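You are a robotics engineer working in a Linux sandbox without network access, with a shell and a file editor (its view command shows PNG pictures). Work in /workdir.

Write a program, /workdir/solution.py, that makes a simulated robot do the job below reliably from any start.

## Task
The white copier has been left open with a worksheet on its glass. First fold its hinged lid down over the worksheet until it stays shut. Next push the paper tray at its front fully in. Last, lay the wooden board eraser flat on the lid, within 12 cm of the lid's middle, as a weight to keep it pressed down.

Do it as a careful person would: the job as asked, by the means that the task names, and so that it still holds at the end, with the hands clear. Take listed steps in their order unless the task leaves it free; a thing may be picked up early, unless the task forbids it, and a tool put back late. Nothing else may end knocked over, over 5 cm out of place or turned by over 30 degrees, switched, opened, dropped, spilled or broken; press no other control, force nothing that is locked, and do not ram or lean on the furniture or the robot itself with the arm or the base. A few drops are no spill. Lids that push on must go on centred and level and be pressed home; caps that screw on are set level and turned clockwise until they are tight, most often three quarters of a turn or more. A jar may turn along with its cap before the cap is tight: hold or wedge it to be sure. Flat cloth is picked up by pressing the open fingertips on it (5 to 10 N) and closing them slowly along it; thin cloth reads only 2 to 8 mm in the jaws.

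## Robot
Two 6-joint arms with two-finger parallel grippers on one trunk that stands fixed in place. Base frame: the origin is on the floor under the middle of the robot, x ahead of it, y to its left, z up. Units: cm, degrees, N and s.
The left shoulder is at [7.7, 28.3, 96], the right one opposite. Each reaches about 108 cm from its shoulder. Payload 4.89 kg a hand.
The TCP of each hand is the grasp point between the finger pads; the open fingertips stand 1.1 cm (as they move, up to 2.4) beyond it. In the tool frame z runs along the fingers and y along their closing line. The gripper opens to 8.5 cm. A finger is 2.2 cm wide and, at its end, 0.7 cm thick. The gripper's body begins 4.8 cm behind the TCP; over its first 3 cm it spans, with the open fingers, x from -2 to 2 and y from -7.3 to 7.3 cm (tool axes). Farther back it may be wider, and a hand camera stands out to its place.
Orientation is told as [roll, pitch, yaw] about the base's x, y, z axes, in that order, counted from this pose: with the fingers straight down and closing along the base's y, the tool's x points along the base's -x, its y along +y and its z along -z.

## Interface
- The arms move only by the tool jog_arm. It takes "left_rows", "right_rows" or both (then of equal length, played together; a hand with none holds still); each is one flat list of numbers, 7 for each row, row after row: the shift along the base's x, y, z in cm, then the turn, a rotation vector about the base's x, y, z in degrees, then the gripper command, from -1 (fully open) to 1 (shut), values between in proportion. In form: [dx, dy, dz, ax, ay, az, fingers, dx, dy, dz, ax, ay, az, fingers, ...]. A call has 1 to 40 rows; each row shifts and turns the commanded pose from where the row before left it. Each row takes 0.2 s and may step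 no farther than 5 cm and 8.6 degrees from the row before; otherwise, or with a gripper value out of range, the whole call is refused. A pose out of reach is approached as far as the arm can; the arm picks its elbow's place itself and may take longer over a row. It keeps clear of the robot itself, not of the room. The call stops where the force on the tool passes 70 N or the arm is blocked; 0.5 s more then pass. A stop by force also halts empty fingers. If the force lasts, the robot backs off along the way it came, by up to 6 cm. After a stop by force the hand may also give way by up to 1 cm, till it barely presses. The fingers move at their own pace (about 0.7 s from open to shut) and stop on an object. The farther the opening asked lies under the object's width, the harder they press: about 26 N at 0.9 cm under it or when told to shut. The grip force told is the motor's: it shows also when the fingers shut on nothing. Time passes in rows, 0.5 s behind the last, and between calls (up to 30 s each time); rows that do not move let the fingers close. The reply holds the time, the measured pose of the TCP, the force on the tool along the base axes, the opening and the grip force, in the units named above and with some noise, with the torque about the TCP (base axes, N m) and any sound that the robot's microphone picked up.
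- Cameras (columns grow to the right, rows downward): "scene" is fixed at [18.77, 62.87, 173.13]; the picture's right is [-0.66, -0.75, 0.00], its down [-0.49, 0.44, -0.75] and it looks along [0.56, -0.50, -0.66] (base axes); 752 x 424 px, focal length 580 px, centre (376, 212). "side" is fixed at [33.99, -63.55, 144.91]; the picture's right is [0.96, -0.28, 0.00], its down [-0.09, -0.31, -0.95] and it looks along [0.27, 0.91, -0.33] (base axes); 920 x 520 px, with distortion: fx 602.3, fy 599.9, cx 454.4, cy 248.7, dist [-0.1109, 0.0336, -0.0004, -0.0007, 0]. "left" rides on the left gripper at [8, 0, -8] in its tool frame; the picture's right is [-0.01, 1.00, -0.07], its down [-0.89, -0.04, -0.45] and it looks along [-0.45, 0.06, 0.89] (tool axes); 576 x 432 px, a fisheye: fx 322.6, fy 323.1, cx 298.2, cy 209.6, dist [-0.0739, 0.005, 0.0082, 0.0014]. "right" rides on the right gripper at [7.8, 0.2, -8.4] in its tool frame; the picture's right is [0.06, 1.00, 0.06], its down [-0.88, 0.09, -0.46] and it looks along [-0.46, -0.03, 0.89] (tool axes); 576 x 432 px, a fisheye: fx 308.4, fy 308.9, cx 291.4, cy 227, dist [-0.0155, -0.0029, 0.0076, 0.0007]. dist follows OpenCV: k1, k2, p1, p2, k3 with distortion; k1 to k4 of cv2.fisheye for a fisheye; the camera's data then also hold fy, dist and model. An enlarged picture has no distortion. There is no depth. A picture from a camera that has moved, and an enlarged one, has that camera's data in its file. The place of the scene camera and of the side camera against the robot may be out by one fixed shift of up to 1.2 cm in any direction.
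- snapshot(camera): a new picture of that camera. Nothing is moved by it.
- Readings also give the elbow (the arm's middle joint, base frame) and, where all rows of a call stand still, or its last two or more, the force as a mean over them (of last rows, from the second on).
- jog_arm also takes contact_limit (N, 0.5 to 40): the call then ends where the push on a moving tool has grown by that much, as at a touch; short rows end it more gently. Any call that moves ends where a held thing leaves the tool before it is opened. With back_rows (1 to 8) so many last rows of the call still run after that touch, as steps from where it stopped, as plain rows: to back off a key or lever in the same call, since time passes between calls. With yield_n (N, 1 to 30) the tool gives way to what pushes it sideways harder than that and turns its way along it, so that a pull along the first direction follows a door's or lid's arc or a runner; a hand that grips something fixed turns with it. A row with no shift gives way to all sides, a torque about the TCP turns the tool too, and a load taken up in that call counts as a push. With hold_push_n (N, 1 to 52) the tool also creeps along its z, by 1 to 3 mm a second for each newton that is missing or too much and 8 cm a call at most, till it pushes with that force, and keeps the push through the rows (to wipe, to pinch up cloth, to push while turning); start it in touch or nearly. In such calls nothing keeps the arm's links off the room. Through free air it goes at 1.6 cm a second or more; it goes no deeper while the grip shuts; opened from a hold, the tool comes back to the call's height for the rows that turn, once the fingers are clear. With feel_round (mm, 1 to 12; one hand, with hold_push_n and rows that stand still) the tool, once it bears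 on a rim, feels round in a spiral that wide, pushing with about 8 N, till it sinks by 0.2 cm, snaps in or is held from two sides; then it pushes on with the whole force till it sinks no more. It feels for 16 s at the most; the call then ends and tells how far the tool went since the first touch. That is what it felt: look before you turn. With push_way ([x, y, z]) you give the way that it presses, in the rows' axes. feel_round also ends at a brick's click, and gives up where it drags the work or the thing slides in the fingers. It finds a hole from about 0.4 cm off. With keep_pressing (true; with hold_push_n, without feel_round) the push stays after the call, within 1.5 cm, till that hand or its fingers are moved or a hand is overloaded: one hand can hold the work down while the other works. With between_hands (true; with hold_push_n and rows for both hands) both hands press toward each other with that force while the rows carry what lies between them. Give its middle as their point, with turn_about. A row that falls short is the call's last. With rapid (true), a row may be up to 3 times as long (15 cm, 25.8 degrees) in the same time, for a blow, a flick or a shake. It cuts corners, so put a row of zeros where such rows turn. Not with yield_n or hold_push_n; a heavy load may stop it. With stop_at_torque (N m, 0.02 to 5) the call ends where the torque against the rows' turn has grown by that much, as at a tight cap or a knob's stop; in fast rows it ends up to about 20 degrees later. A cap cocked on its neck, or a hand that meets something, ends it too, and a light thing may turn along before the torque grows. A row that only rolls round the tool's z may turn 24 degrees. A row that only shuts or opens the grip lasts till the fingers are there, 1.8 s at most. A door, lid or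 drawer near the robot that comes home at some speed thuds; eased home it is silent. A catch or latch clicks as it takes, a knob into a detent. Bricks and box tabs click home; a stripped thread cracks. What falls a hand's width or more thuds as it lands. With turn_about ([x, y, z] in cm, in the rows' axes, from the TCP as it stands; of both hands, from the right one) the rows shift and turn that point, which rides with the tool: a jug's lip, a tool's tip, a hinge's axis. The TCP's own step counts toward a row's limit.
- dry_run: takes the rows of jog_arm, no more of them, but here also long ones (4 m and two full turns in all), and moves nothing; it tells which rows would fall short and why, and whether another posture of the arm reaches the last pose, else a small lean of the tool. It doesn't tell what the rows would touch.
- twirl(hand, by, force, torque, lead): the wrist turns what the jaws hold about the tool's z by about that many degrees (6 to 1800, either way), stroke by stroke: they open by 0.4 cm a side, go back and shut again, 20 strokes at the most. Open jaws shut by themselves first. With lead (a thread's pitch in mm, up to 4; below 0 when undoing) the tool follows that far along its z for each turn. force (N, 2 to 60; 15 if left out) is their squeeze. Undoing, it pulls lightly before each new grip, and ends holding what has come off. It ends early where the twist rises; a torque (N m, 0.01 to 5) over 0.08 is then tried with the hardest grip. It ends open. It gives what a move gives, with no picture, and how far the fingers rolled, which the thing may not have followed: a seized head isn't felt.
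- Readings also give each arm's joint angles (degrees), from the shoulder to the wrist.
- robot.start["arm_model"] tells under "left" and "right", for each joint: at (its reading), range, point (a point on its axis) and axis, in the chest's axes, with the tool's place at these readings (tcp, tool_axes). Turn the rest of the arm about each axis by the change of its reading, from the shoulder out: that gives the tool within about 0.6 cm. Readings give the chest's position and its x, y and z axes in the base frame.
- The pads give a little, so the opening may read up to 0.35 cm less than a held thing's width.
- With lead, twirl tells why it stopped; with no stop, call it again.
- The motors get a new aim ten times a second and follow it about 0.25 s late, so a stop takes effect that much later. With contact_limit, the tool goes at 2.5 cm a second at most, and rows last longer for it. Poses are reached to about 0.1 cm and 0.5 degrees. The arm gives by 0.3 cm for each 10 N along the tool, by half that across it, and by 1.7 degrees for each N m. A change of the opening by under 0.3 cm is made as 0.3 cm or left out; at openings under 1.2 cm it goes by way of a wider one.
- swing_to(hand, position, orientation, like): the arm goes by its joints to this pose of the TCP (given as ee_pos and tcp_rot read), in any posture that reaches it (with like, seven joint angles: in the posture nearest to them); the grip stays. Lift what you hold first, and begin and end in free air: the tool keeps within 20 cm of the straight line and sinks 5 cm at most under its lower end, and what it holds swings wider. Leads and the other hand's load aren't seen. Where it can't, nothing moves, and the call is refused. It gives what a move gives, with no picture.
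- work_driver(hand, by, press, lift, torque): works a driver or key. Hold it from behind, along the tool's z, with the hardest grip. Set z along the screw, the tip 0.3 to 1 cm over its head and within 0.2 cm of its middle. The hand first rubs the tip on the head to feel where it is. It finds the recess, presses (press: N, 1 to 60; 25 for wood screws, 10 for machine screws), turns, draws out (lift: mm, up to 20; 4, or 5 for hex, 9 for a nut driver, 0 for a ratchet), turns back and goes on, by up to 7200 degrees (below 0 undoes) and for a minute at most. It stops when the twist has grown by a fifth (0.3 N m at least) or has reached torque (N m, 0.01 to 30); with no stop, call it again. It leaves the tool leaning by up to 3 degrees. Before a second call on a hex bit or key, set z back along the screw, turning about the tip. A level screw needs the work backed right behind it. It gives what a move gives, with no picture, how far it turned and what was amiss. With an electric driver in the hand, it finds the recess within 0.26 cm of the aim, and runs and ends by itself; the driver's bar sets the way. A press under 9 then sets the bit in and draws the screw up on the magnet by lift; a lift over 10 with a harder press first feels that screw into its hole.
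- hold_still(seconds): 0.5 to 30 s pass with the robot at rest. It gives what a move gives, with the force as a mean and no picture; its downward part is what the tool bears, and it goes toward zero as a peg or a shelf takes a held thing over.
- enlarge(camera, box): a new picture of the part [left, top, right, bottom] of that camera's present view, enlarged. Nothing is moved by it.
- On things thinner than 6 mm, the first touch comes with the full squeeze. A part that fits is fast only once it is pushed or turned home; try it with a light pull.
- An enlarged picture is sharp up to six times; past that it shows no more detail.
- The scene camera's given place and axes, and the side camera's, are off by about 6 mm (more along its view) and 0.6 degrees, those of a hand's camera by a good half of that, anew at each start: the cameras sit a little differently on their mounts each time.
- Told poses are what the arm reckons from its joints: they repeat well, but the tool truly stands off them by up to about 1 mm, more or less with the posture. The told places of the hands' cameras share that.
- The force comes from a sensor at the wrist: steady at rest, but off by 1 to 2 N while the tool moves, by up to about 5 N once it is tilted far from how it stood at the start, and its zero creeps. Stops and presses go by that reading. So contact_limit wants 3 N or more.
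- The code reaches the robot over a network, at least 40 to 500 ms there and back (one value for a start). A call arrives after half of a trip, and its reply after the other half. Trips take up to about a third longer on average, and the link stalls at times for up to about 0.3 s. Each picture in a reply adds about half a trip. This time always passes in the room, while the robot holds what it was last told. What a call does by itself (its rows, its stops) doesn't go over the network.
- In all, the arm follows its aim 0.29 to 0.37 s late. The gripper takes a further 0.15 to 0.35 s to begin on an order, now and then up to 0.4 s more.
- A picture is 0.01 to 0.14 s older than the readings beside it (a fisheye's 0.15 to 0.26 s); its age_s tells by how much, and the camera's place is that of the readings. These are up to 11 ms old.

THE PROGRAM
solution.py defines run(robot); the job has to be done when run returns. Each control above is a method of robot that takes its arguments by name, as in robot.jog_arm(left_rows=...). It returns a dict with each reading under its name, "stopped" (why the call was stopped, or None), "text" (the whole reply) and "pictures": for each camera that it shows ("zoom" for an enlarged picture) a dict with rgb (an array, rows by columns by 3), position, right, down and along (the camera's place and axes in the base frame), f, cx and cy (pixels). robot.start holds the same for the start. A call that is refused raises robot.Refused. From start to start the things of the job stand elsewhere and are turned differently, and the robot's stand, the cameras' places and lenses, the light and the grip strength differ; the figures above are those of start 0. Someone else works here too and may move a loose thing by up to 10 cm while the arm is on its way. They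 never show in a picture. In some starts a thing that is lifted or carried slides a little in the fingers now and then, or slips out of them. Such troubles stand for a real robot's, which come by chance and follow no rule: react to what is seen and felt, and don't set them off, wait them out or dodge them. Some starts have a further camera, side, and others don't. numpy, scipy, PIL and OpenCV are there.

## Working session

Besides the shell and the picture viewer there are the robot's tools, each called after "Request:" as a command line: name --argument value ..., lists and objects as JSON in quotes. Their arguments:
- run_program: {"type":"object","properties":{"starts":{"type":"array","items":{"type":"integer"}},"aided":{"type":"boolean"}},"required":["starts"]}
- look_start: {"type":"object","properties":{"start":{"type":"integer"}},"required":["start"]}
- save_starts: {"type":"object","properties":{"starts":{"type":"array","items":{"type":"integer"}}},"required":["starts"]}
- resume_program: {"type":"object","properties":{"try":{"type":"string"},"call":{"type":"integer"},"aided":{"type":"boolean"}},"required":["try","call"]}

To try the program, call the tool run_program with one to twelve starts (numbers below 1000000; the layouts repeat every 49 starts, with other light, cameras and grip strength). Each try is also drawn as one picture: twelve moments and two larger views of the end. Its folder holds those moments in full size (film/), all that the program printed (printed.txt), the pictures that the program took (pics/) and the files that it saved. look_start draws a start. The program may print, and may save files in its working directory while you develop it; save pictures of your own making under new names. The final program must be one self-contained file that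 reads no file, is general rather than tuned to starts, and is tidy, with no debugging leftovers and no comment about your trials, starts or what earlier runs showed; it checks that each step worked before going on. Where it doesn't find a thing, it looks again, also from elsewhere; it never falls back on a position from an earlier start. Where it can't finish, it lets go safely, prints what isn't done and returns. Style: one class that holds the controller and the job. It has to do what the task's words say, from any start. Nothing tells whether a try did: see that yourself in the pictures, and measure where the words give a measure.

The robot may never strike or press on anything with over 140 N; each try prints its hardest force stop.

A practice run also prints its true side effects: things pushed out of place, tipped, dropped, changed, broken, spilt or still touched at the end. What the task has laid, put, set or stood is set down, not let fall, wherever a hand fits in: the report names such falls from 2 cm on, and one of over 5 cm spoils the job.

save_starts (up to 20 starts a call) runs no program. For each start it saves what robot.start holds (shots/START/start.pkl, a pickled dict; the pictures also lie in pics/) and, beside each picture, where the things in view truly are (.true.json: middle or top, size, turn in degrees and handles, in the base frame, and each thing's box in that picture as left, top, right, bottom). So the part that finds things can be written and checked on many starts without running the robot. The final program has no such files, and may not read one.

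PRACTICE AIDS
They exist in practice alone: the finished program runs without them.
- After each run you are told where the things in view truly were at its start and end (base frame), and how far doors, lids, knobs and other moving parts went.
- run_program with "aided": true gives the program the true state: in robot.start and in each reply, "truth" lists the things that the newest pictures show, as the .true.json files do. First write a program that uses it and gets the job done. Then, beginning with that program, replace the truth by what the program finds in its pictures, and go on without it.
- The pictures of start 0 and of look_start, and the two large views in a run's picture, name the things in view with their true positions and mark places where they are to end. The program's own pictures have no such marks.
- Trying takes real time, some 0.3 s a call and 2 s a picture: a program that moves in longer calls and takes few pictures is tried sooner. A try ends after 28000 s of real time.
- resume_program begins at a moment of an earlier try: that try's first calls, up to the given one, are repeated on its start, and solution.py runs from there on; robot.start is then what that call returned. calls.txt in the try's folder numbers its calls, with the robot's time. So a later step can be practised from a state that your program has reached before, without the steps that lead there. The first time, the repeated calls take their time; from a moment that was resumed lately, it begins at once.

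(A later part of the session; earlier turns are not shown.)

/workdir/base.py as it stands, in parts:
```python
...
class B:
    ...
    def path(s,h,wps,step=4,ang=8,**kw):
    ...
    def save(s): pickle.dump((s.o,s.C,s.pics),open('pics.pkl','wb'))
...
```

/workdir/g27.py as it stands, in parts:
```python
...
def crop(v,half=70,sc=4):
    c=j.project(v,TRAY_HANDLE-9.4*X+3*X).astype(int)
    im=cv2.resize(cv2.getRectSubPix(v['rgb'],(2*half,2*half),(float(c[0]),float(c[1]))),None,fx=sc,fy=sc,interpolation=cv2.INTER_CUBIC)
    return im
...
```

```bash
cd /workdir && cmp solution.py solution_v8_final.txt && echo same; ls runs | grep '^053'; for d in runs/053_*; do echo "== $d"; cat $d/printed.txt; wc -l $d/calls.txt; grep -i -E "thud|left the tool|leaves|slip" $d/calls.txt | head; done
```

```text
same
053_start102468
053_start1224
053_start13001
053_start2345
053_start24680
053_start35791
053_start46802
053_start57913
053_start68024
053_start79135
053_start80246
053_start91357
== runs/053_start102468
134 runs/053_start102468/calls.txt
== runs/053_start1224
80 runs/053_start1224/calls.txt
== runs/053_start13001
63 runs/053_start13001/calls.txt
== runs/053_start2345
73 runs/053_start2345/calls.txt
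== runs/053_start24680
61 runs/053_start24680/calls.txt
== runs/053_start35791
78 runs/053_start35791/calls.txt
== runs/053_start46802
88 runs/053_start46802/calls.txt
== runs/053_start57913
63 runs/053_start57913/calls.txt
== runs/053_start68024
79 runs/053_start68024/calls.txt
== runs/053_start79135
72 runs/053_start79135/calls.txt
== runs/053_start80246
94 runs/053_start80246/calls.txt
== runs/053_start91357
78 runs/053_start91357/calls.txt
```

```bash
cd /workdir && ls runs/053_start102468 runs/053_start102468/pics; cut -c1-220 runs/053_start102468/calls.txt
```

```text
runs/053_start102468:
calls.txt
film
film.png
pics
printed.txt
solution.py

runs/053_start102468/pics:
000_left.json
000_left.png
000_right.json
000_right.png
000_scene.json
000_scene.png
000_side.json
000_side.png
003_scene.json
003_scene.png
004_right.json
004_right.png
005_left.json
005_left.png
006_side.json
006_side.png
019_scene.json
019_scene.png
020_right.json
020_right.png
021_left.json
021_left.png
022_side.json
022_side.png
041_scene.json
041_scene.png
042_right.json
042_right.png
043_left.json
043_left.png
044_side.json
044_side.png
048_right.json
048_right.png
052_right.json
052_right.png
059_right.json
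059_right.png
064_right.json
064_right.png
075_left.json
075_left.png
079_left.json
079_left.png
086_left.json
086_left.png
092_left.json
092_left.png
099_left.json
099_left.png
111_left.json
111_left.png
117_left.json
117_left.png
124_left.json
124_left.png
132_right.json
132_right.png
137_right.json
137_right.png
147_left.json
147_left.png
152_left.json
152_left.png
158_left.json
158_left.png
164_left.json
164_left.png
1 1.8 s jog_arm
2 3.4 s jog_arm
3 3.6 s snapshot
4 4.0 s snapshot
5 4.3 s snapshot
6 4.6 s snapshot
7 14.8 s jog_arm
8 15.3 s dry_run
9 20.1 s jog_arm
10 28.4 s jog_arm
11 33.5 s jog_arm
12 36.1 s jog_arm
13 38.7 s jog_arm
14 38.9 s snapshot
15 39.2 s snapshot
16 39.6 s snapshot
17 39.9 s snapshot
18 49.0 s dry_run
19 53.2 s jog_arm
20 55.9 s jog_arm
21 56.3 s dry_run
22 61.5 s jog_arm
23 61.7 s dry_run
24 68.3 s jog_arm
25 68.5 s dry_run
26 74.7 s jog_arm
27 77.7 s jog_arm
28 79.1 s jog_arm
29 84.2 s jog_arm
30 84.4 s snapshot
31 84.7 s snapshot
32 85.0 s snapshot
33 85.3 s snapshot
34 86.7 s dry_run
35 92.3 s jog_arm
36 92.5 s snapshot
37 92.9 s dry_run
38 98.1 s jog_arm
39 98.3 s snapshot
40 104.4 s dry_run
41 108.6 s jog_arm
42 108.8 s dry_run
43 113.0 s jog_arm
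44 113.3 s snapshot
45 117.8 s jog_arm
46 123.1 s jog_arm
47 125.2 s jog_arm
48 125.4 s snapshot
49 128.1 s dry_run
50 131.6 s jog_arm
51 131.8 s dry_run
52 136.8 s jog_arm
53 137.0 s dry_run
54 141.8 s jog_arm
55 142.0 s dry_run
56 147.1 s jog_arm
57 147.3 s snapshot
58 147.6 s dry_run
59 153.5 s jog_arm
60 153.7 s snapshot
61 156.8 s jog_arm
62 157.2 s dry_run
63 165.9 s jog_arm
64 166.1 s dry_run
65 168.1 s jog_arm
66 168.3 s snapshot
67 169.7 s jog_arm
68 172.9 s jog_arm
69 176.4 s jog_arm
70 178.0 s jog_arm
71 178.2 s snapshot
72 178.6 s dry_run
73 184.2 s jog_arm
74 185.9 s jog_arm
75 186.3 s dry_run
76 190.9 s jog_arm
77 191.1 s snapshot
78 192.9 s dry_run
79 194.9 s jog_arm
80 197.4 s jog_arm
81 197.8 s dry_run
82 203.3 s jog_arm
83 203.5 s dry_run
84 208.9 s jog_arm
85 209.1 s dry_run
86 212.7 s jog_arm
87 212.9 s snapshot
88 214.2 s jog_arm
89 217.5 s jog_arm
90 220.7 s jog_arm
91 222.3 s jog_arm
92 222.7 s snapshot
93 223.0 s dry_run
94 230.2 s jog_arm
95 231.8 s jog_arm
96 232.2 s dry_run
97 238.6 s jog_arm
98 238.8 s snapshot
99 245.9 s dry_run
100 251.7 s jog_arm
101 252.2 s dry_run
102 259.9 s jog_arm
103 260.1 s dry_run
104 263.1 s jog_arm
105 263.3 s snapshot
106 268.4 s jog_arm
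107 275.0 s jog_arm
108 277.1 s jog_arm
109 277.3 s snapshot
110 280.6 s dry_run
111 284.8 s jog_arm
112 285.0 s dry_run
113 291.2 s jog_arm
114 293.7 s jog_arm
115 294.2 s dry_run
116 302.2 s jog_arm
117 302.4 s snapshot
118 304.1 s jog_arm
119 307.4 s jog_arm
120 311.2 s jog_arm
121 313.2 s jog_arm
122 313.5 s snapshot
123 313.9 s dry_run
124 322.3 s jog_arm
125 322.7 s dry_run
126 335.4 s jog_arm
127 335.6 s snapshot
128 337.0 s jog_arm
129 341.5 s jog_arm
130 344.1 s jog_arm
131 346.8 s jog_arm
132 347.0 s snapshot
133 347.6 s dry_run
134 354.1 s jog_arm
```

View /workdir/runs/053_start102468/film.png

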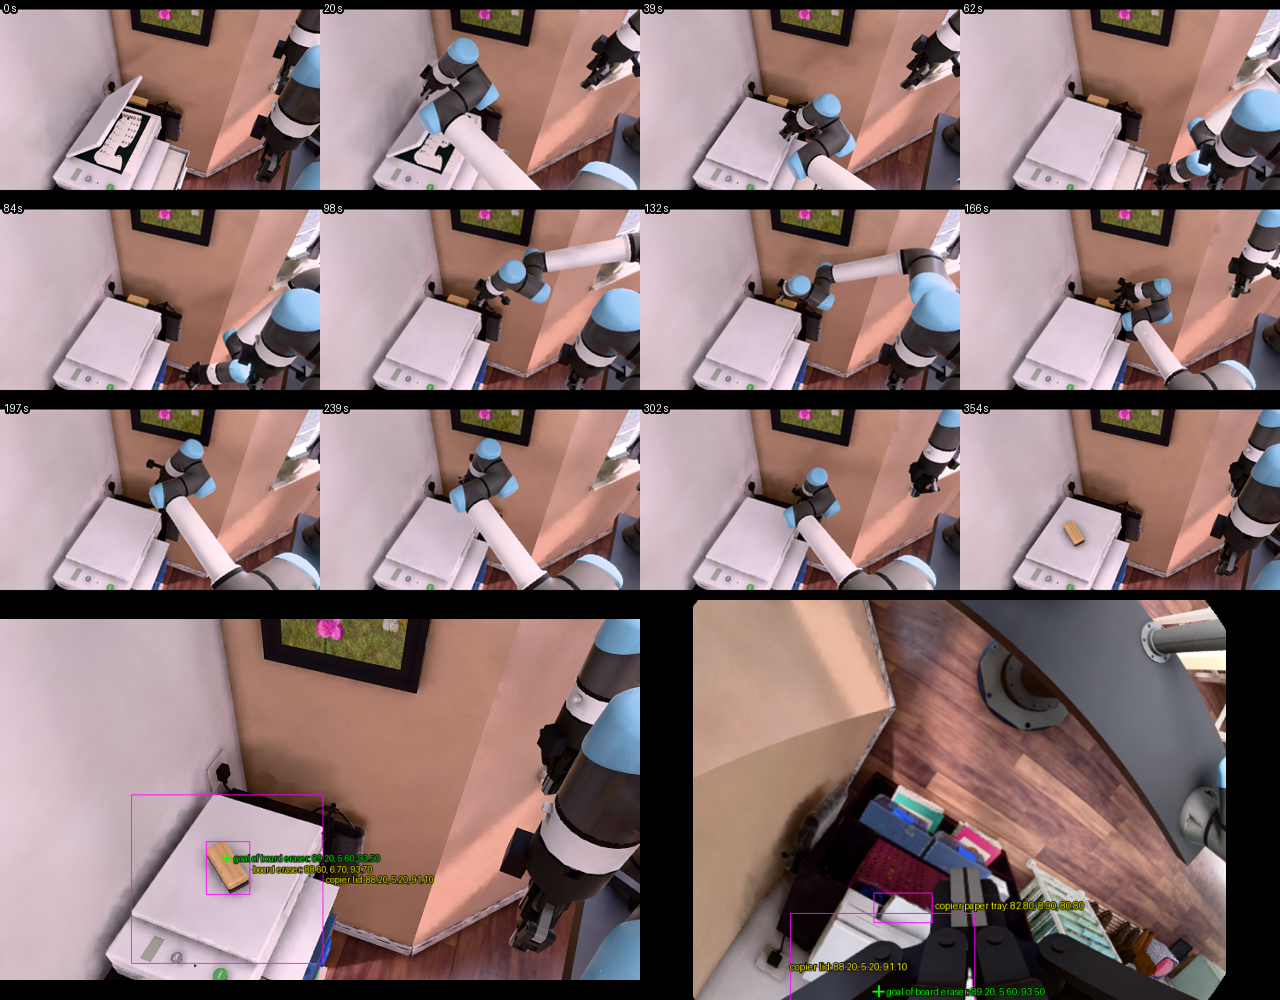

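```bash
cd /workdir && cat > /tmp/mont.py <<'E'
import sys,glob,os
from PIL import Image, ImageDraw
for s in sys.argv[1:]:
    d=f'runs/053_start{s}/pics'
    fs=sorted(f for f in glob.glob(d+'/*.png') if ('left' in f or 'right' in f) and int(os.path.basename(f)[:3])>40)
    W,H=384,288
    n=len(fs); cols=5; rows=(n+cols-1)//cols
    im=Image.new('RGB',(cols*W,rows*H))
    for i,f in enumerate(fs):
        t=Image.open(f).convert('RGB').resize((W,H))
        ImageDraw.Draw(t).text((4,4),os.path.basename(f),fill=(255,0,0))
        im.paste(t,((i%cols)*W,(i//cols)*H))
    im.save(f'/tmp/m_{s}.png')
E
python3 /tmp/mont.py 102468 80246 46802; sed -n 30,100p runs/053_start80246/calls.txt | tr '\n' ';'; echo; sed -n 25,100p runs/053_start46802/calls.txt | tr '\n' ';'
```

```text
30 77.4 s snapshot;31 77.6 s snapshot;32 79.0 s dry_run;33 85.7 s jog_arm;34 85.8 s snapshot;35 86.1 s dry_run;36 92.7 s jog_arm;37 92.9 s snapshot;38 97.0 s jog_arm;39 97.3 s dry_run;40 100.8 s jog_arm;41 101.0 s dry_run;42 104.5 s jog_arm;43 104.7 s snapshot;44 111.4 s jog_arm;45 111.7 s dry_run;46 114.0 s jog_arm;47 114.2 s dry_run;48 119.2 s jog_arm;49 119.4 s dry_run;50 123.4 s jog_arm;51 123.6 s snapshot;52 128.2 s jog_arm;53 132.3 s jog_arm;54 134.4 s jog_arm;55 134.6 s snapshot;56 135.2 s dry_run;57 139.9 s jog_arm;58 140.2 s dry_run;59 145.2 s jog_arm;60 145.3 s snapshot;61 151.1 s dry_run;62 155.4 s jog_arm;63 155.6 s dry_run;64 160.3 s jog_arm;65 160.5 s snapshot;66 165.4 s jog_arm;67 171.0 s jog_arm;68 173.1 s jog_arm;69 173.2 s snapshot;70 176.2 s jog_arm;71 176.5 s dry_run;72 178.5 s jog_arm;73 178.8 s dry_run;74 184.8 s jog_arm;75 184.9 s dry_run;76 188.4 s jog_arm;77 188.6 s snapshot;78 189.8 s jog_arm;79 193.1 s jog_arm;80 197.2 s jog_arm;81 198.8 s jog_arm;82 199.0 s snapshot;83 199.6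 s dry_run;84 206.2 s jog_arm;85 206.5 s dry_run;86 216.9 s jog_arm;87 217.1 s snapshot;88 218.5 s jog_arm;89 223.6 s jog_arm;90 226.8 s jog_arm;91 229.4 s jog_arm;92 229.6 s snapshot;93 230.2 s dry_run;94 235.4 s jog_arm;
25 70.0 s jog_arm;26 73.7 s jog_arm;27 75.2 s jog_arm;28 79.4 s jog_arm;29 79.6 s snapshot;30 79.9 s snapshot;31 80.2 s snapshot;32 80.5 s snapshot;33 81.8 s dry_run;34 86.7 s jog_arm;35 86.9 s dry_run;36 91.6 s jog_arm;37 91.8 s snapshot;38 92.3 s dry_run;39 98.4 s jog_arm;40 98.6 s snapshot;41 102.8 s jog_arm;42 103.1 s dry_run;43 108.3 s jog_arm;44 108.5 s dry_run;45 112.1 s jog_arm;46 112.3 s dry_run;47 113.6 s jog_arm;48 113.8 s dry_run;49 115.5 s jog_arm;50 115.7 s snapshot;51 117.0 s jog_arm;52 120.3 s jog_arm;53 123.2 s jog_arm;54 124.8 s jog_arm;55 125.0 s snapshot;56 125.5 s dry_run;57 128.6 s jog_arm;58 130.2 s jog_arm;59 130.6 s dry_run;60 134.9 s jog_arm;61 135.1 s dry_run;62 137.5 s jog_arm;63 137.7 s snapshot;64 141.8 s jog_arm;65 142.1 s dry_run;66 144.6 s jog_arm;67 144.7 s dry_run;68 147.5 s jog_arm;69 147.7 s dry_run;70 149.6 s jog_arm;71 149.7 s snapshot;72 151.1 s jog_arm;73 154.4 s jog_arm;74 157.8 s jog_arm;75 159.5 s jog_arm;76 159.7 s snapshot;77 160.1 s dry_run;78 166.9 s jog_arm;79 167.1 s dry_run;80 178.2 s jog_arm;81 178.4 s snapshot;82 179.8 s jog_arm;83 184.6 s jog_arm;84 187.8 s jog_arm;85 190.5 s jog_arm;86 190.7 s snapshot;87 191.3 s dry_run;88 197.0 s jog_arm;
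```

View /tmp/m_102468.png

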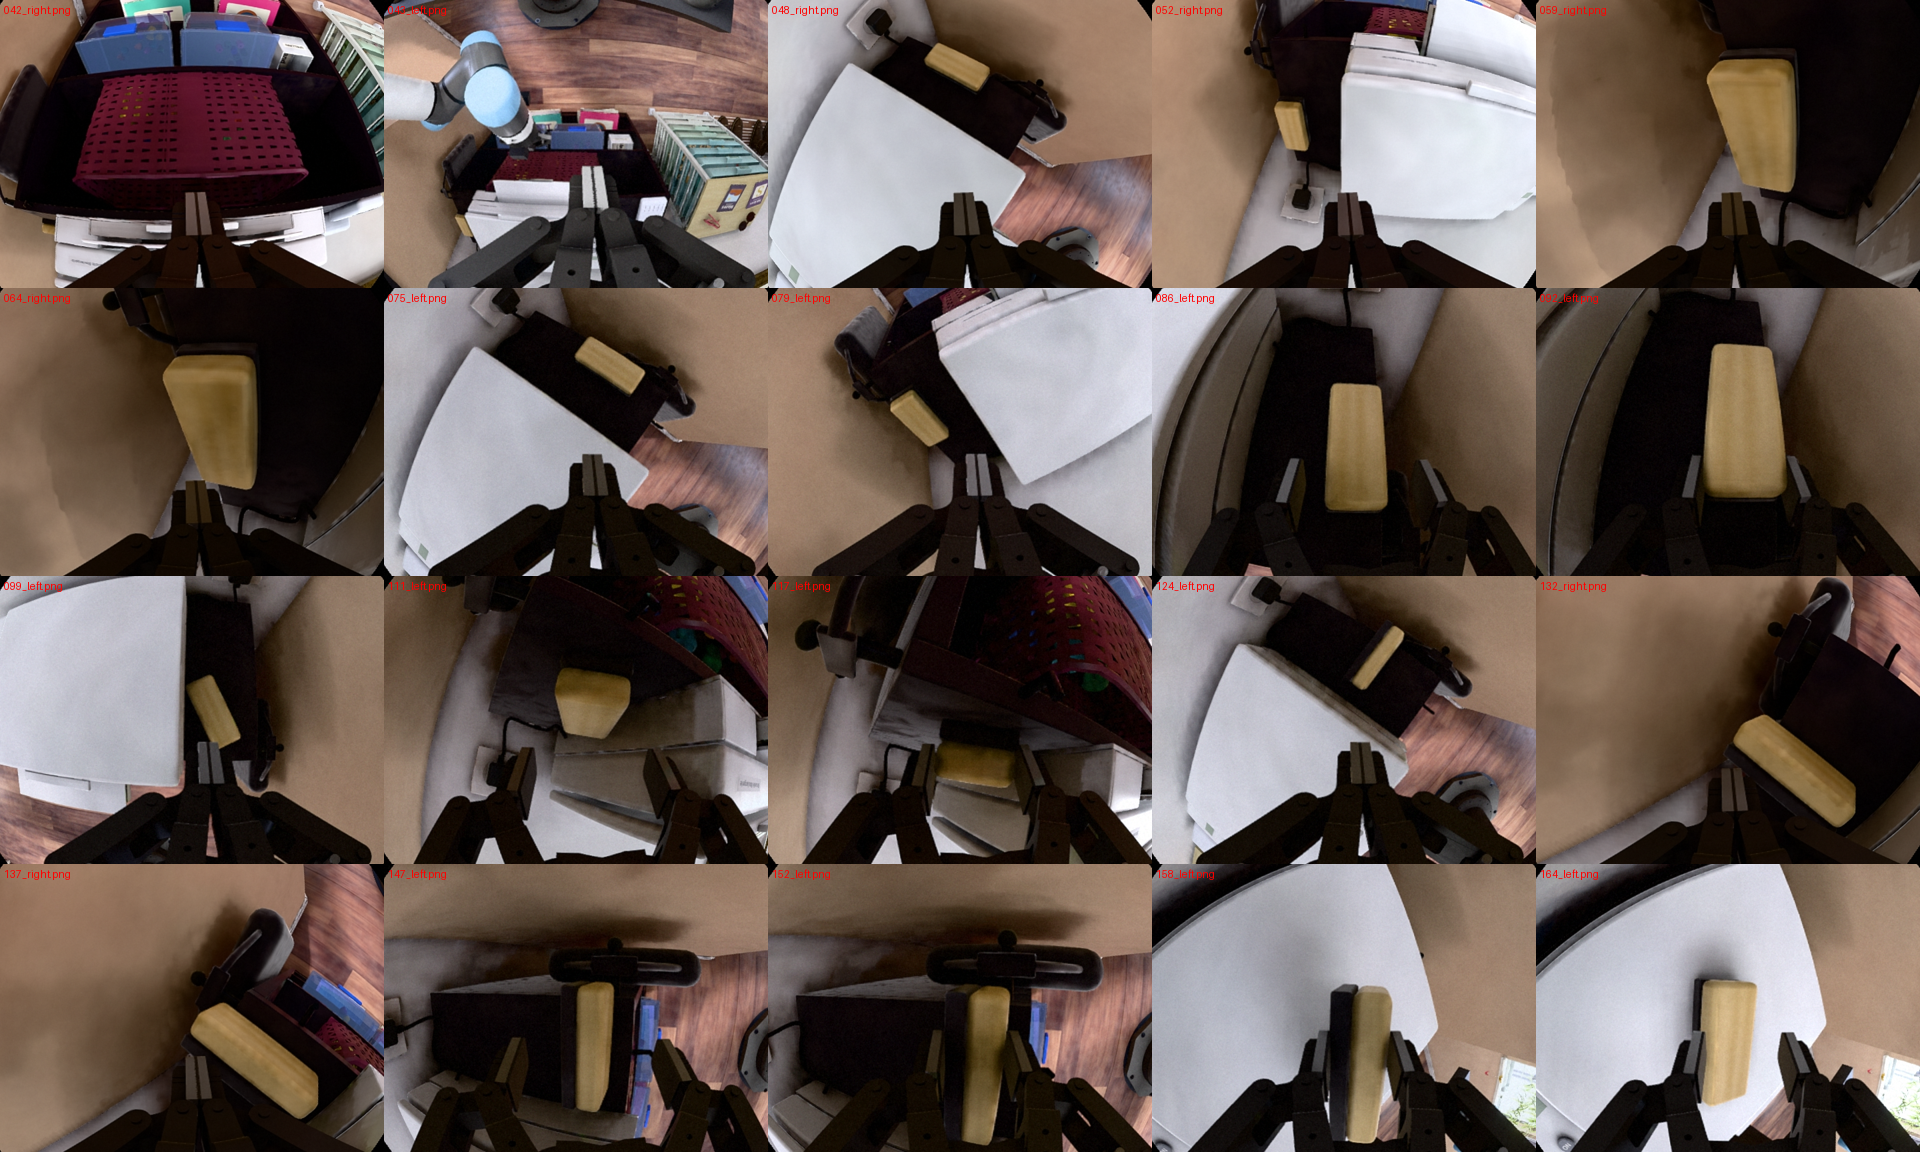

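```bash
cd /workdir && ls runs/053_start102468/film && python3 - <<'E'
from PIL import Image, ImageEnhance
import glob
d='runs/053_start102468/'
ims=[Image.open(d+'pics/'+n+'_left.png').convert('RGB') for n in ('147','152','158','164')]
im=Image.new('RGB',(576*3,432*2))
for i,t in enumerate(ims):
    im.paste(t.point(lambda v:int(255*(v/255)**0.6)),((i%2)*576,(i//2)*432))
fs=sorted(glob.glob(d+'film/*.png'))
print([(f,Image.open(f).size) for f in fs])
t=Image.open(d+'film.png').crop((180,820,288,901)).resize((576,432),Image.LANCZOS)
im.paste(t,(1152,0))
im.save('/tmp/close.png')
E
grep -n "def " solution.py
```

```text
00_0s.png
01_20s.png
02_39s.png
03_62s.png
04_84s.png
05_98s.png
06_132s.png
07_166s.png
08_197s.png
09_239s.png
10_302s.png
11_354s.png
[('runs/053_start102468/film/00_0s.png', (640, 400)), ('runs/053_start102468/film/01_20s.png', (640, 400)), ('runs/053_start102468/film/02_39s.png', (640, 400)), ('runs/053_start102468/film/03_62s.png', (640, 400)), ('runs/053_start102468/film/04_84s.png', (640, 400)), ('runs/053_start102468/film/05_98s.png', (640, 400)), ('runs/053_start102468/film/06_132s.png', (640, 400)), ('runs/053_start102468/film/07_166s.png', (640, 400)), ('runs/053_start102468/film/08_197s.png', (640, 400)), ('runs/053_start102468/film/09_239s.png', (640, 400)), ('runs/053_start102468/film/10_302s.png', (640, 400)), ('runs/053_start102468/film/11_354s.png', (640, 400))]
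85:    def __init__(self, robot):
110:    def turn(axes, degrees):
115:    def angle(one, two):
120:    def grid(*values):
125:    def box_distance(points, boxes):
136:    def hidden(points, eyes, boxes):
146:    def outline(box, radius, eye, spacing):
162:    def solve(rows, misses, spreads, prior_misses, prior_spreads):
174:    def look(self, camera):
177:    def look_round(self):
180:    def view(self, camera, picture):
202:    def eye(self, view):
208:    def project(self, view, points):
226:    def sample(self, view, image, points):
231:    def profiles(self, view, image, points, ways, reach):
238:    def edges(self, view, image, points, ways, reach):
248:    def spot_copier(self, views):
281:    def behind_lid(self, view, points):
285:    def copier_edges(self, view):
310:    def fit_copier(self, views=(), reaches=(6, 3)):
343:    def place_copier(self, views):
354:    def refit_copier(self, views):
372:    def balanced(self, view):
382:    def see_lid(self, views):
397:    def see_tray(self, views):
413:    def highlight(self, view, axes):
426:    def spot_eraser(self, views, support, roll):
448:    def wood_outline(self, eye):
456:    def fit_eraser(self, views, eraser, spreads=LYING, reaches=(1.2, 0.8, 0.4, 0.2)):
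488:    def judge_eraser(self, views, guess):
502:    def see_eraser(self, views, from_afar=False, trusted=False):
523:    def can_rest(self, eraser):
528:    def felt_shown(self, view, eraser):
537:    def on_side(axes):
541:    def felt_up(axes):
544:    def eraser_points(self, eraser):
549:    def note_eraser(self, eraser):
556:    def see_held(self, hand):
568:    def pose(self, hand):
573:    def joints(self, hand):
576:    def forward(self, hand, joints):
600:    def inverse(self, hand, places, turns):
625:    def finger_reach(opening):
629:    def linkage(self, opening):
635:    def finger_balls(self, opening):
645:    def hand_balls(self, hand, opening):
660:    def bulk(self, hand, joints):
666:    def gaps(self, hand, joints, opening=None, other=None):
687:    def room_at(self, hand, places, turns, opening=None):
698:    def other(hand):
702:    def resample(path, spacing):
709:    def relax(self, hand, path, other, berth):
716:        def across(vectors):
719:        def crowding(joints):
727:        def cost(values):
738:    def gate(self, hand, joints):
746:    def routes(self, hand, start, goal):
753:    def plan(self, hand, goal, routes=None, berth=8.0):
769:    def rows(self, hand, places, turns):
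778:    def jog(self, hand, places, turns, check=False, **options):
791:    def follow(self, hand, path, limit=None):
808:    def go(self, hand, goal):
815:    def between(start, end, count):
821:    def line(self, hand, place, turn=None, step=0.8, **options):
828:    def shift(self, hand, by, **options):
831:    def rest(self, hand):
836:    def set_jaws(self, hand, opening, rows=1):
847:    def make_way(self, hand, postures):
861:    def fingertip(self, turns, toward, opening=0.0):
866:    def best_stroke(self, tips, turns, drawbacks, toward, least):
884:    def begin_stroke(self, hand, path):
889:    def press_home(self, hand, way, home, limits, enough):
894:        def short():
910:    def viewpoints(self, hand, target, distance):
925:    def survey(self, hand, target):
943:    def glance(self, pitch, yaw):
955:    def find_copier(self):
976:    def find_eraser(self):
989:    def lid_stroke(self):
1002:    def shut_lid(self):
1016:    def clears_tray(self, tips, turns):
1022:    def tray_stroke(self):
1042:    def push_tray(self):
1063:    def footprint(self, eraser):
1070:    def grasp_poses(self, eraser, styles):
1081:    def rate_grasps(self, eraser, styles):
1101:    def reaches_lid(self, hand, offsets, turns):
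1107:    def best_grasp(self, eraser):
1116:    def way_out(turns):
1124:    def worth(eraser, merit):
1130:    def better_places(self, eraser, merit):
1141:    def beside(spots):
1145:    def slide_poses(self, eraser, styles, shift):
1157:    def slide_room(self, hand, eraser, styles, shifts, room=np.inf):
1167:    def rate_slide(self, hand, eraser, styles, way, at_start):
1173:    def best_drag(self, eraser, merit):
1197:    def pushes(self, eraser, finger, inward):
1212:    def best_push(self, eraser, merit):
1217:        def prospect(pose, grasp_merit):
1241:    def apart(one, two):
1246:    def hover(self, hand, place, turn, opening):
1260:    def leave_strip(self, hand):
1266:    def slide(self, hand, style, way):
1295:    def holds(self, hand):
1298:    def pick(self, hand, style, opening):
1320:    def way_up(self, hand):
1339:    def lay_pose(self, hand):
1361:    def carry(self, hand, height):
1377:    def lower(self, hand, place, turn):
1385:    def lay(self, hand):
1412:    def let_go(self, hand):
1421:    def eraser_is_laid(self):
1427:    def lay_eraser(self):
1457:    def withdraw(self):
1468:    def attempt(self, step, tries):
1478:    def work(self):
1496:def run(robot):
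```

View /tmp/close.png

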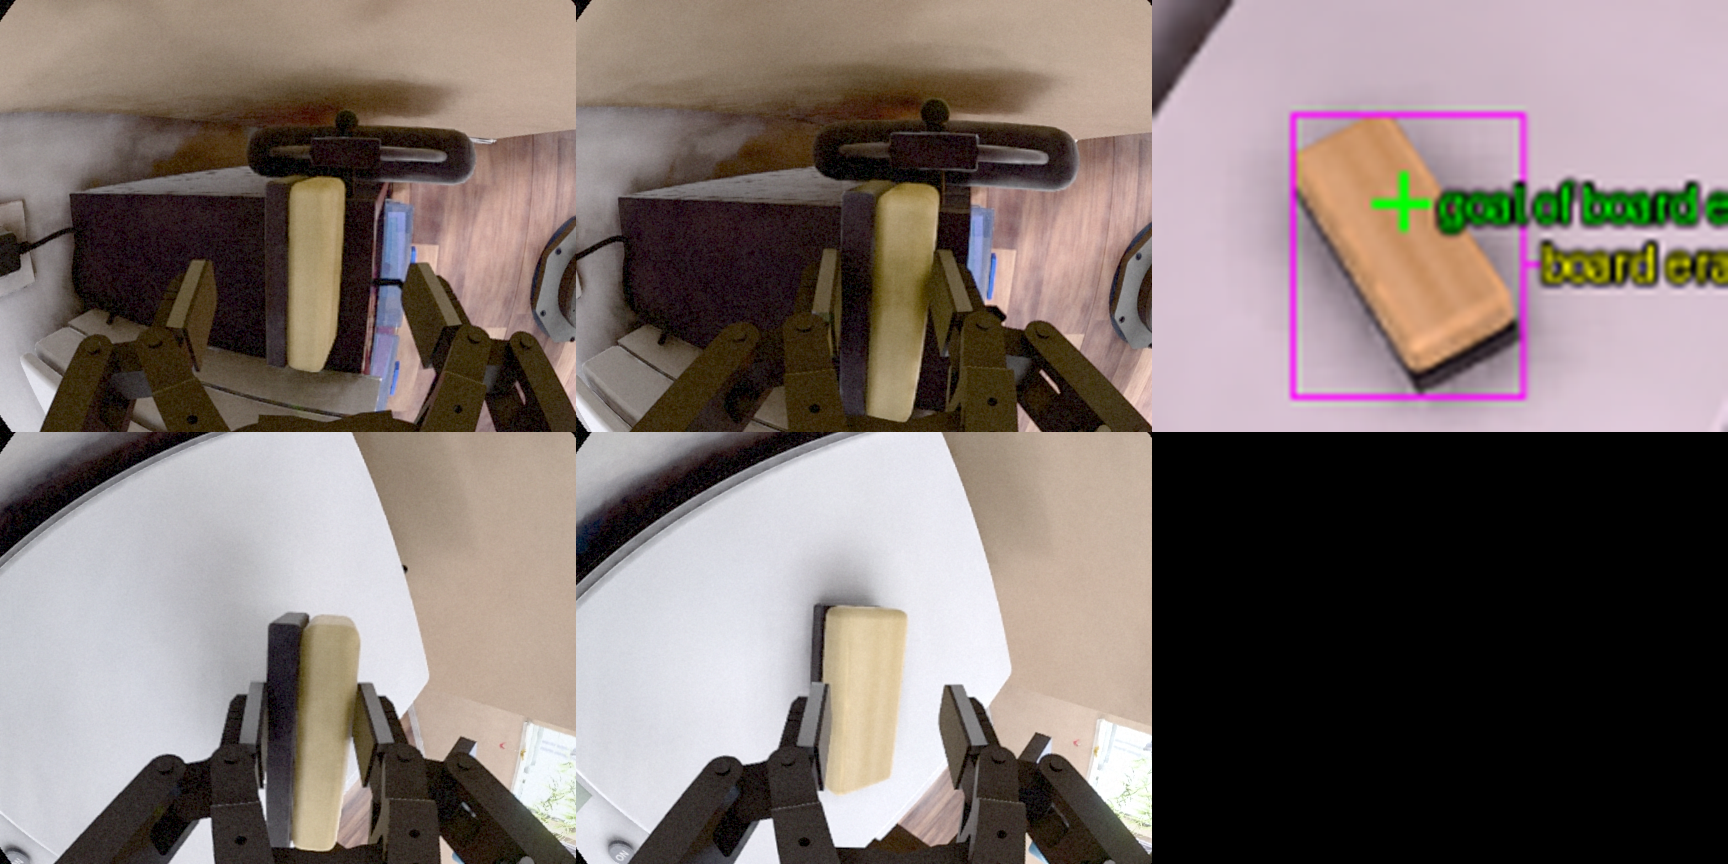

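View /tmp/m_80246.png

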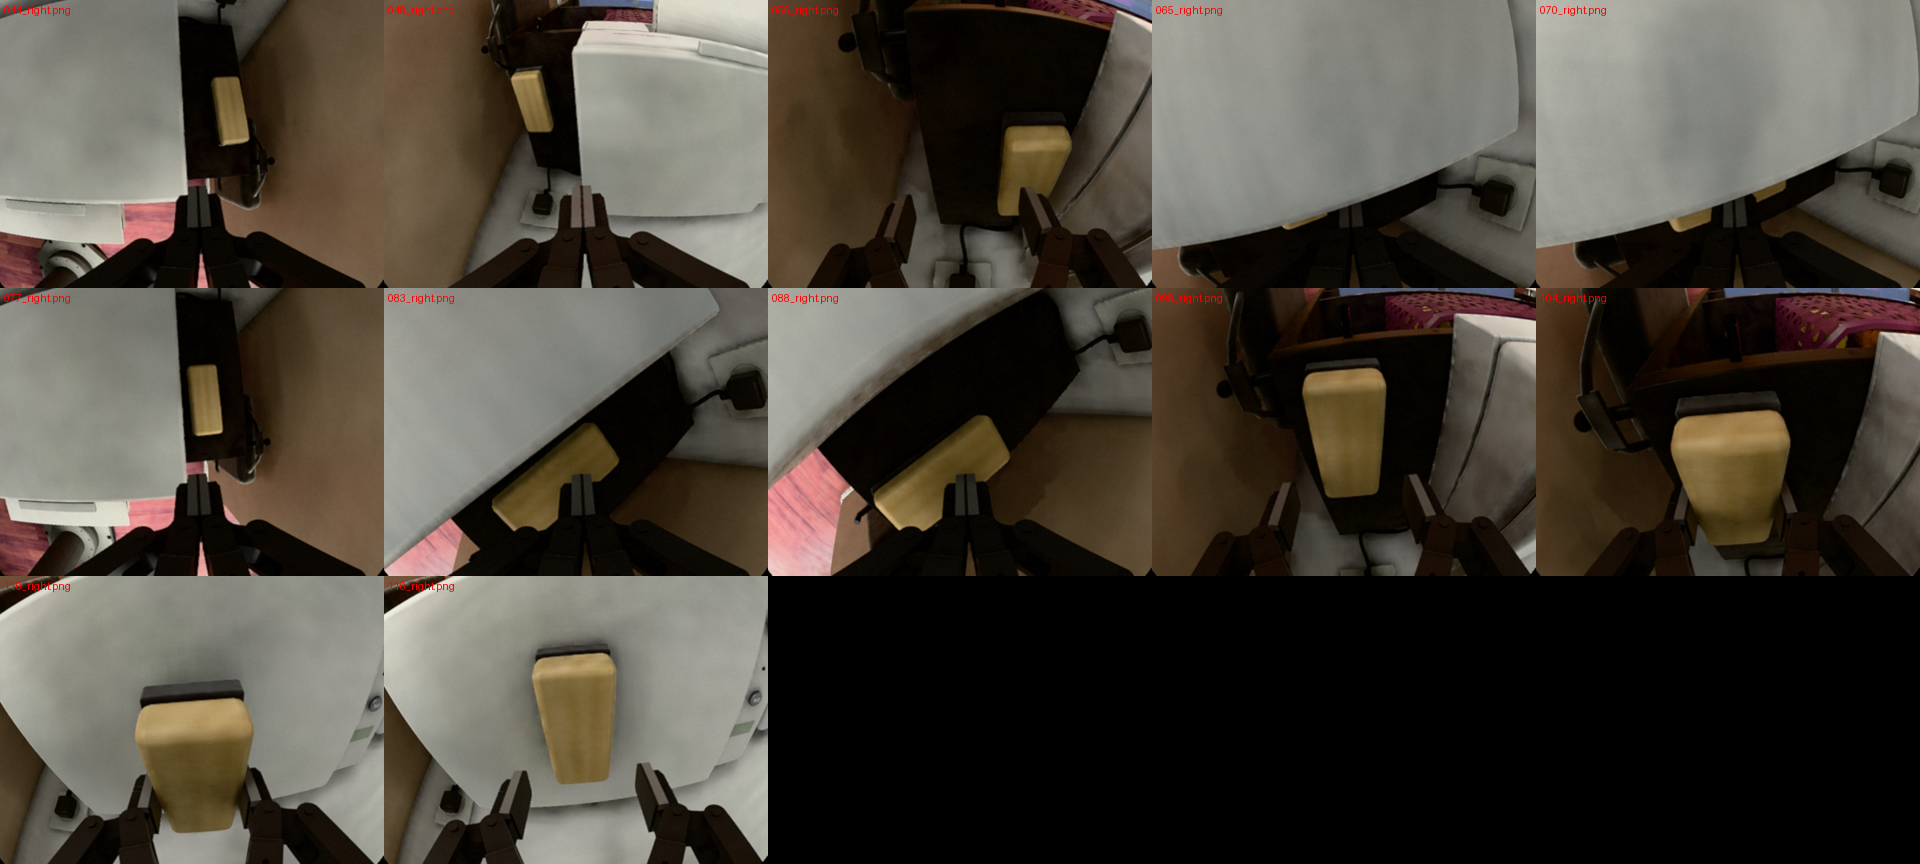

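View /tmp/m_46802.png

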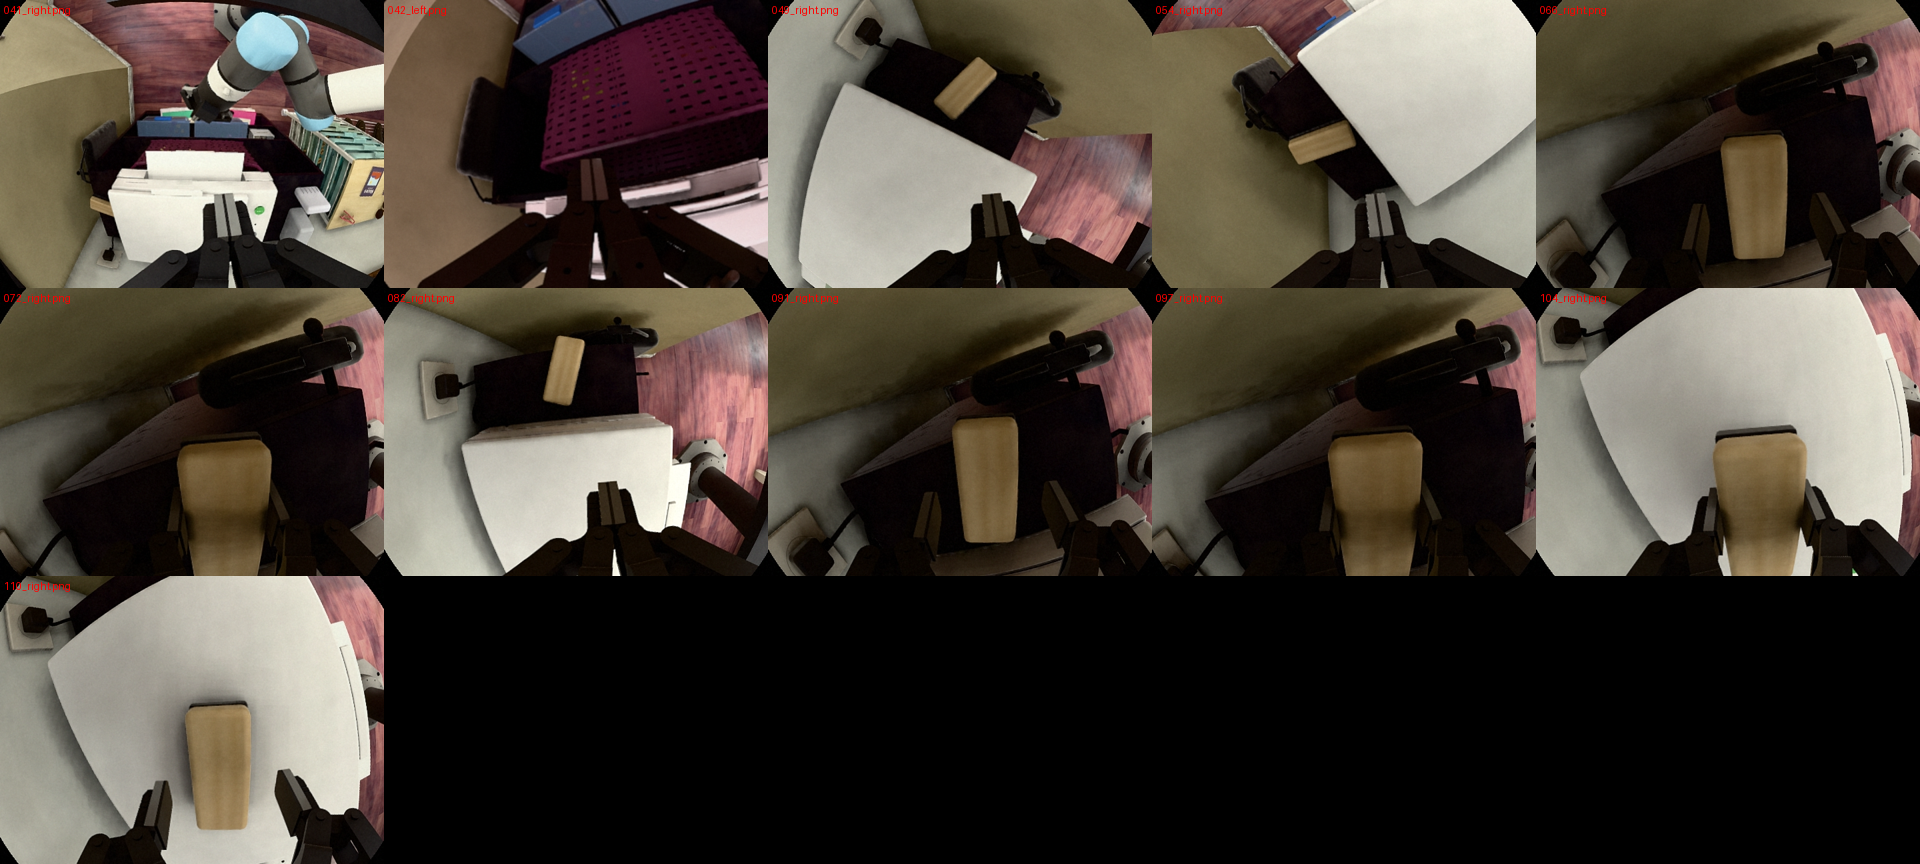

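```bash
cd /workdir && cmp solution.py solution_v8_final.txt && cmp solution.py runs/053_start1224/solution.py && echo same && python3 - <<'E'
import glob,os
from PIL import Image, ImageDraw
S=[1224,2345,13001,24680,35791,57913,68024,79135,91357]
W,H=192,144
rows=[]
for s in S:
    d=f'runs/053_start{s}/pics'
    last=max(int(os.path.basename(f)[:3]) for f in glob.glob(d+'/*_scene.png'))
    fs=sorted(f for f in glob.glob(d+'/*.png') if ('left' in f or 'right' in f) and int(os.path.basename(f)[:3])>last+3)
    rows.append(fs); print(s,last,[os.path.basename(f)[:-4] for f in fs])
im=Image.new('RGB',(max(map(len,rows))*W,len(S)*H))
for r,(s,fs) in enumerate(zip(S,rows)):
    for i,f in enumerate(fs):
        t=Image.open(f).convert('RGB').resize((W,H)).point(lambda v:int(255*(v/255)**0.7))
        ImageDraw.Draw(t).text((3,3),f'{s} {os.path.basename(f)[:5]}',fill=(255,0,0))
        im.paste(t,(i*W,r*H))
im.save('/tmp/nine.png')
E
```

```text
same
1224 41 ['053_right', '057_right', '064_right', '069_right', '073_right', '078_right', '083_right', '089_right', '096_right', '102_right']
2345 43 ['050_left', '054_left', '061_left', '071_left', '077_left', '084_left', '090_left']
13001 41 ['048_right', '052_right', '060_right', '066_right', '073_right', '079_right']
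24680 38 ['045_right', '049_right', '056_right', '062_right', '069_right', '075_right']
35791 40 ['052_right', '056_right', '063_right', '068_right', '081_right', '087_right', '094_right', '100_right']
57913 41 ['048_right', '052_right', '059_right', '065_right', '072_right', '078_right']
68024 37 ['044_right', '048_right', '055_right', '060_right', '069_left', '073_left', '080_left', '086_left', '093_left', '099_left']
79135 39 ['049_right', '053_right', '059_left', '063_left', '070_left', '076_left', '083_left', '089_left']
91357 40 ['047_right', '051_right', '058_right', '063_right', '078_right', '084_right', '091_right', '097_right']
```

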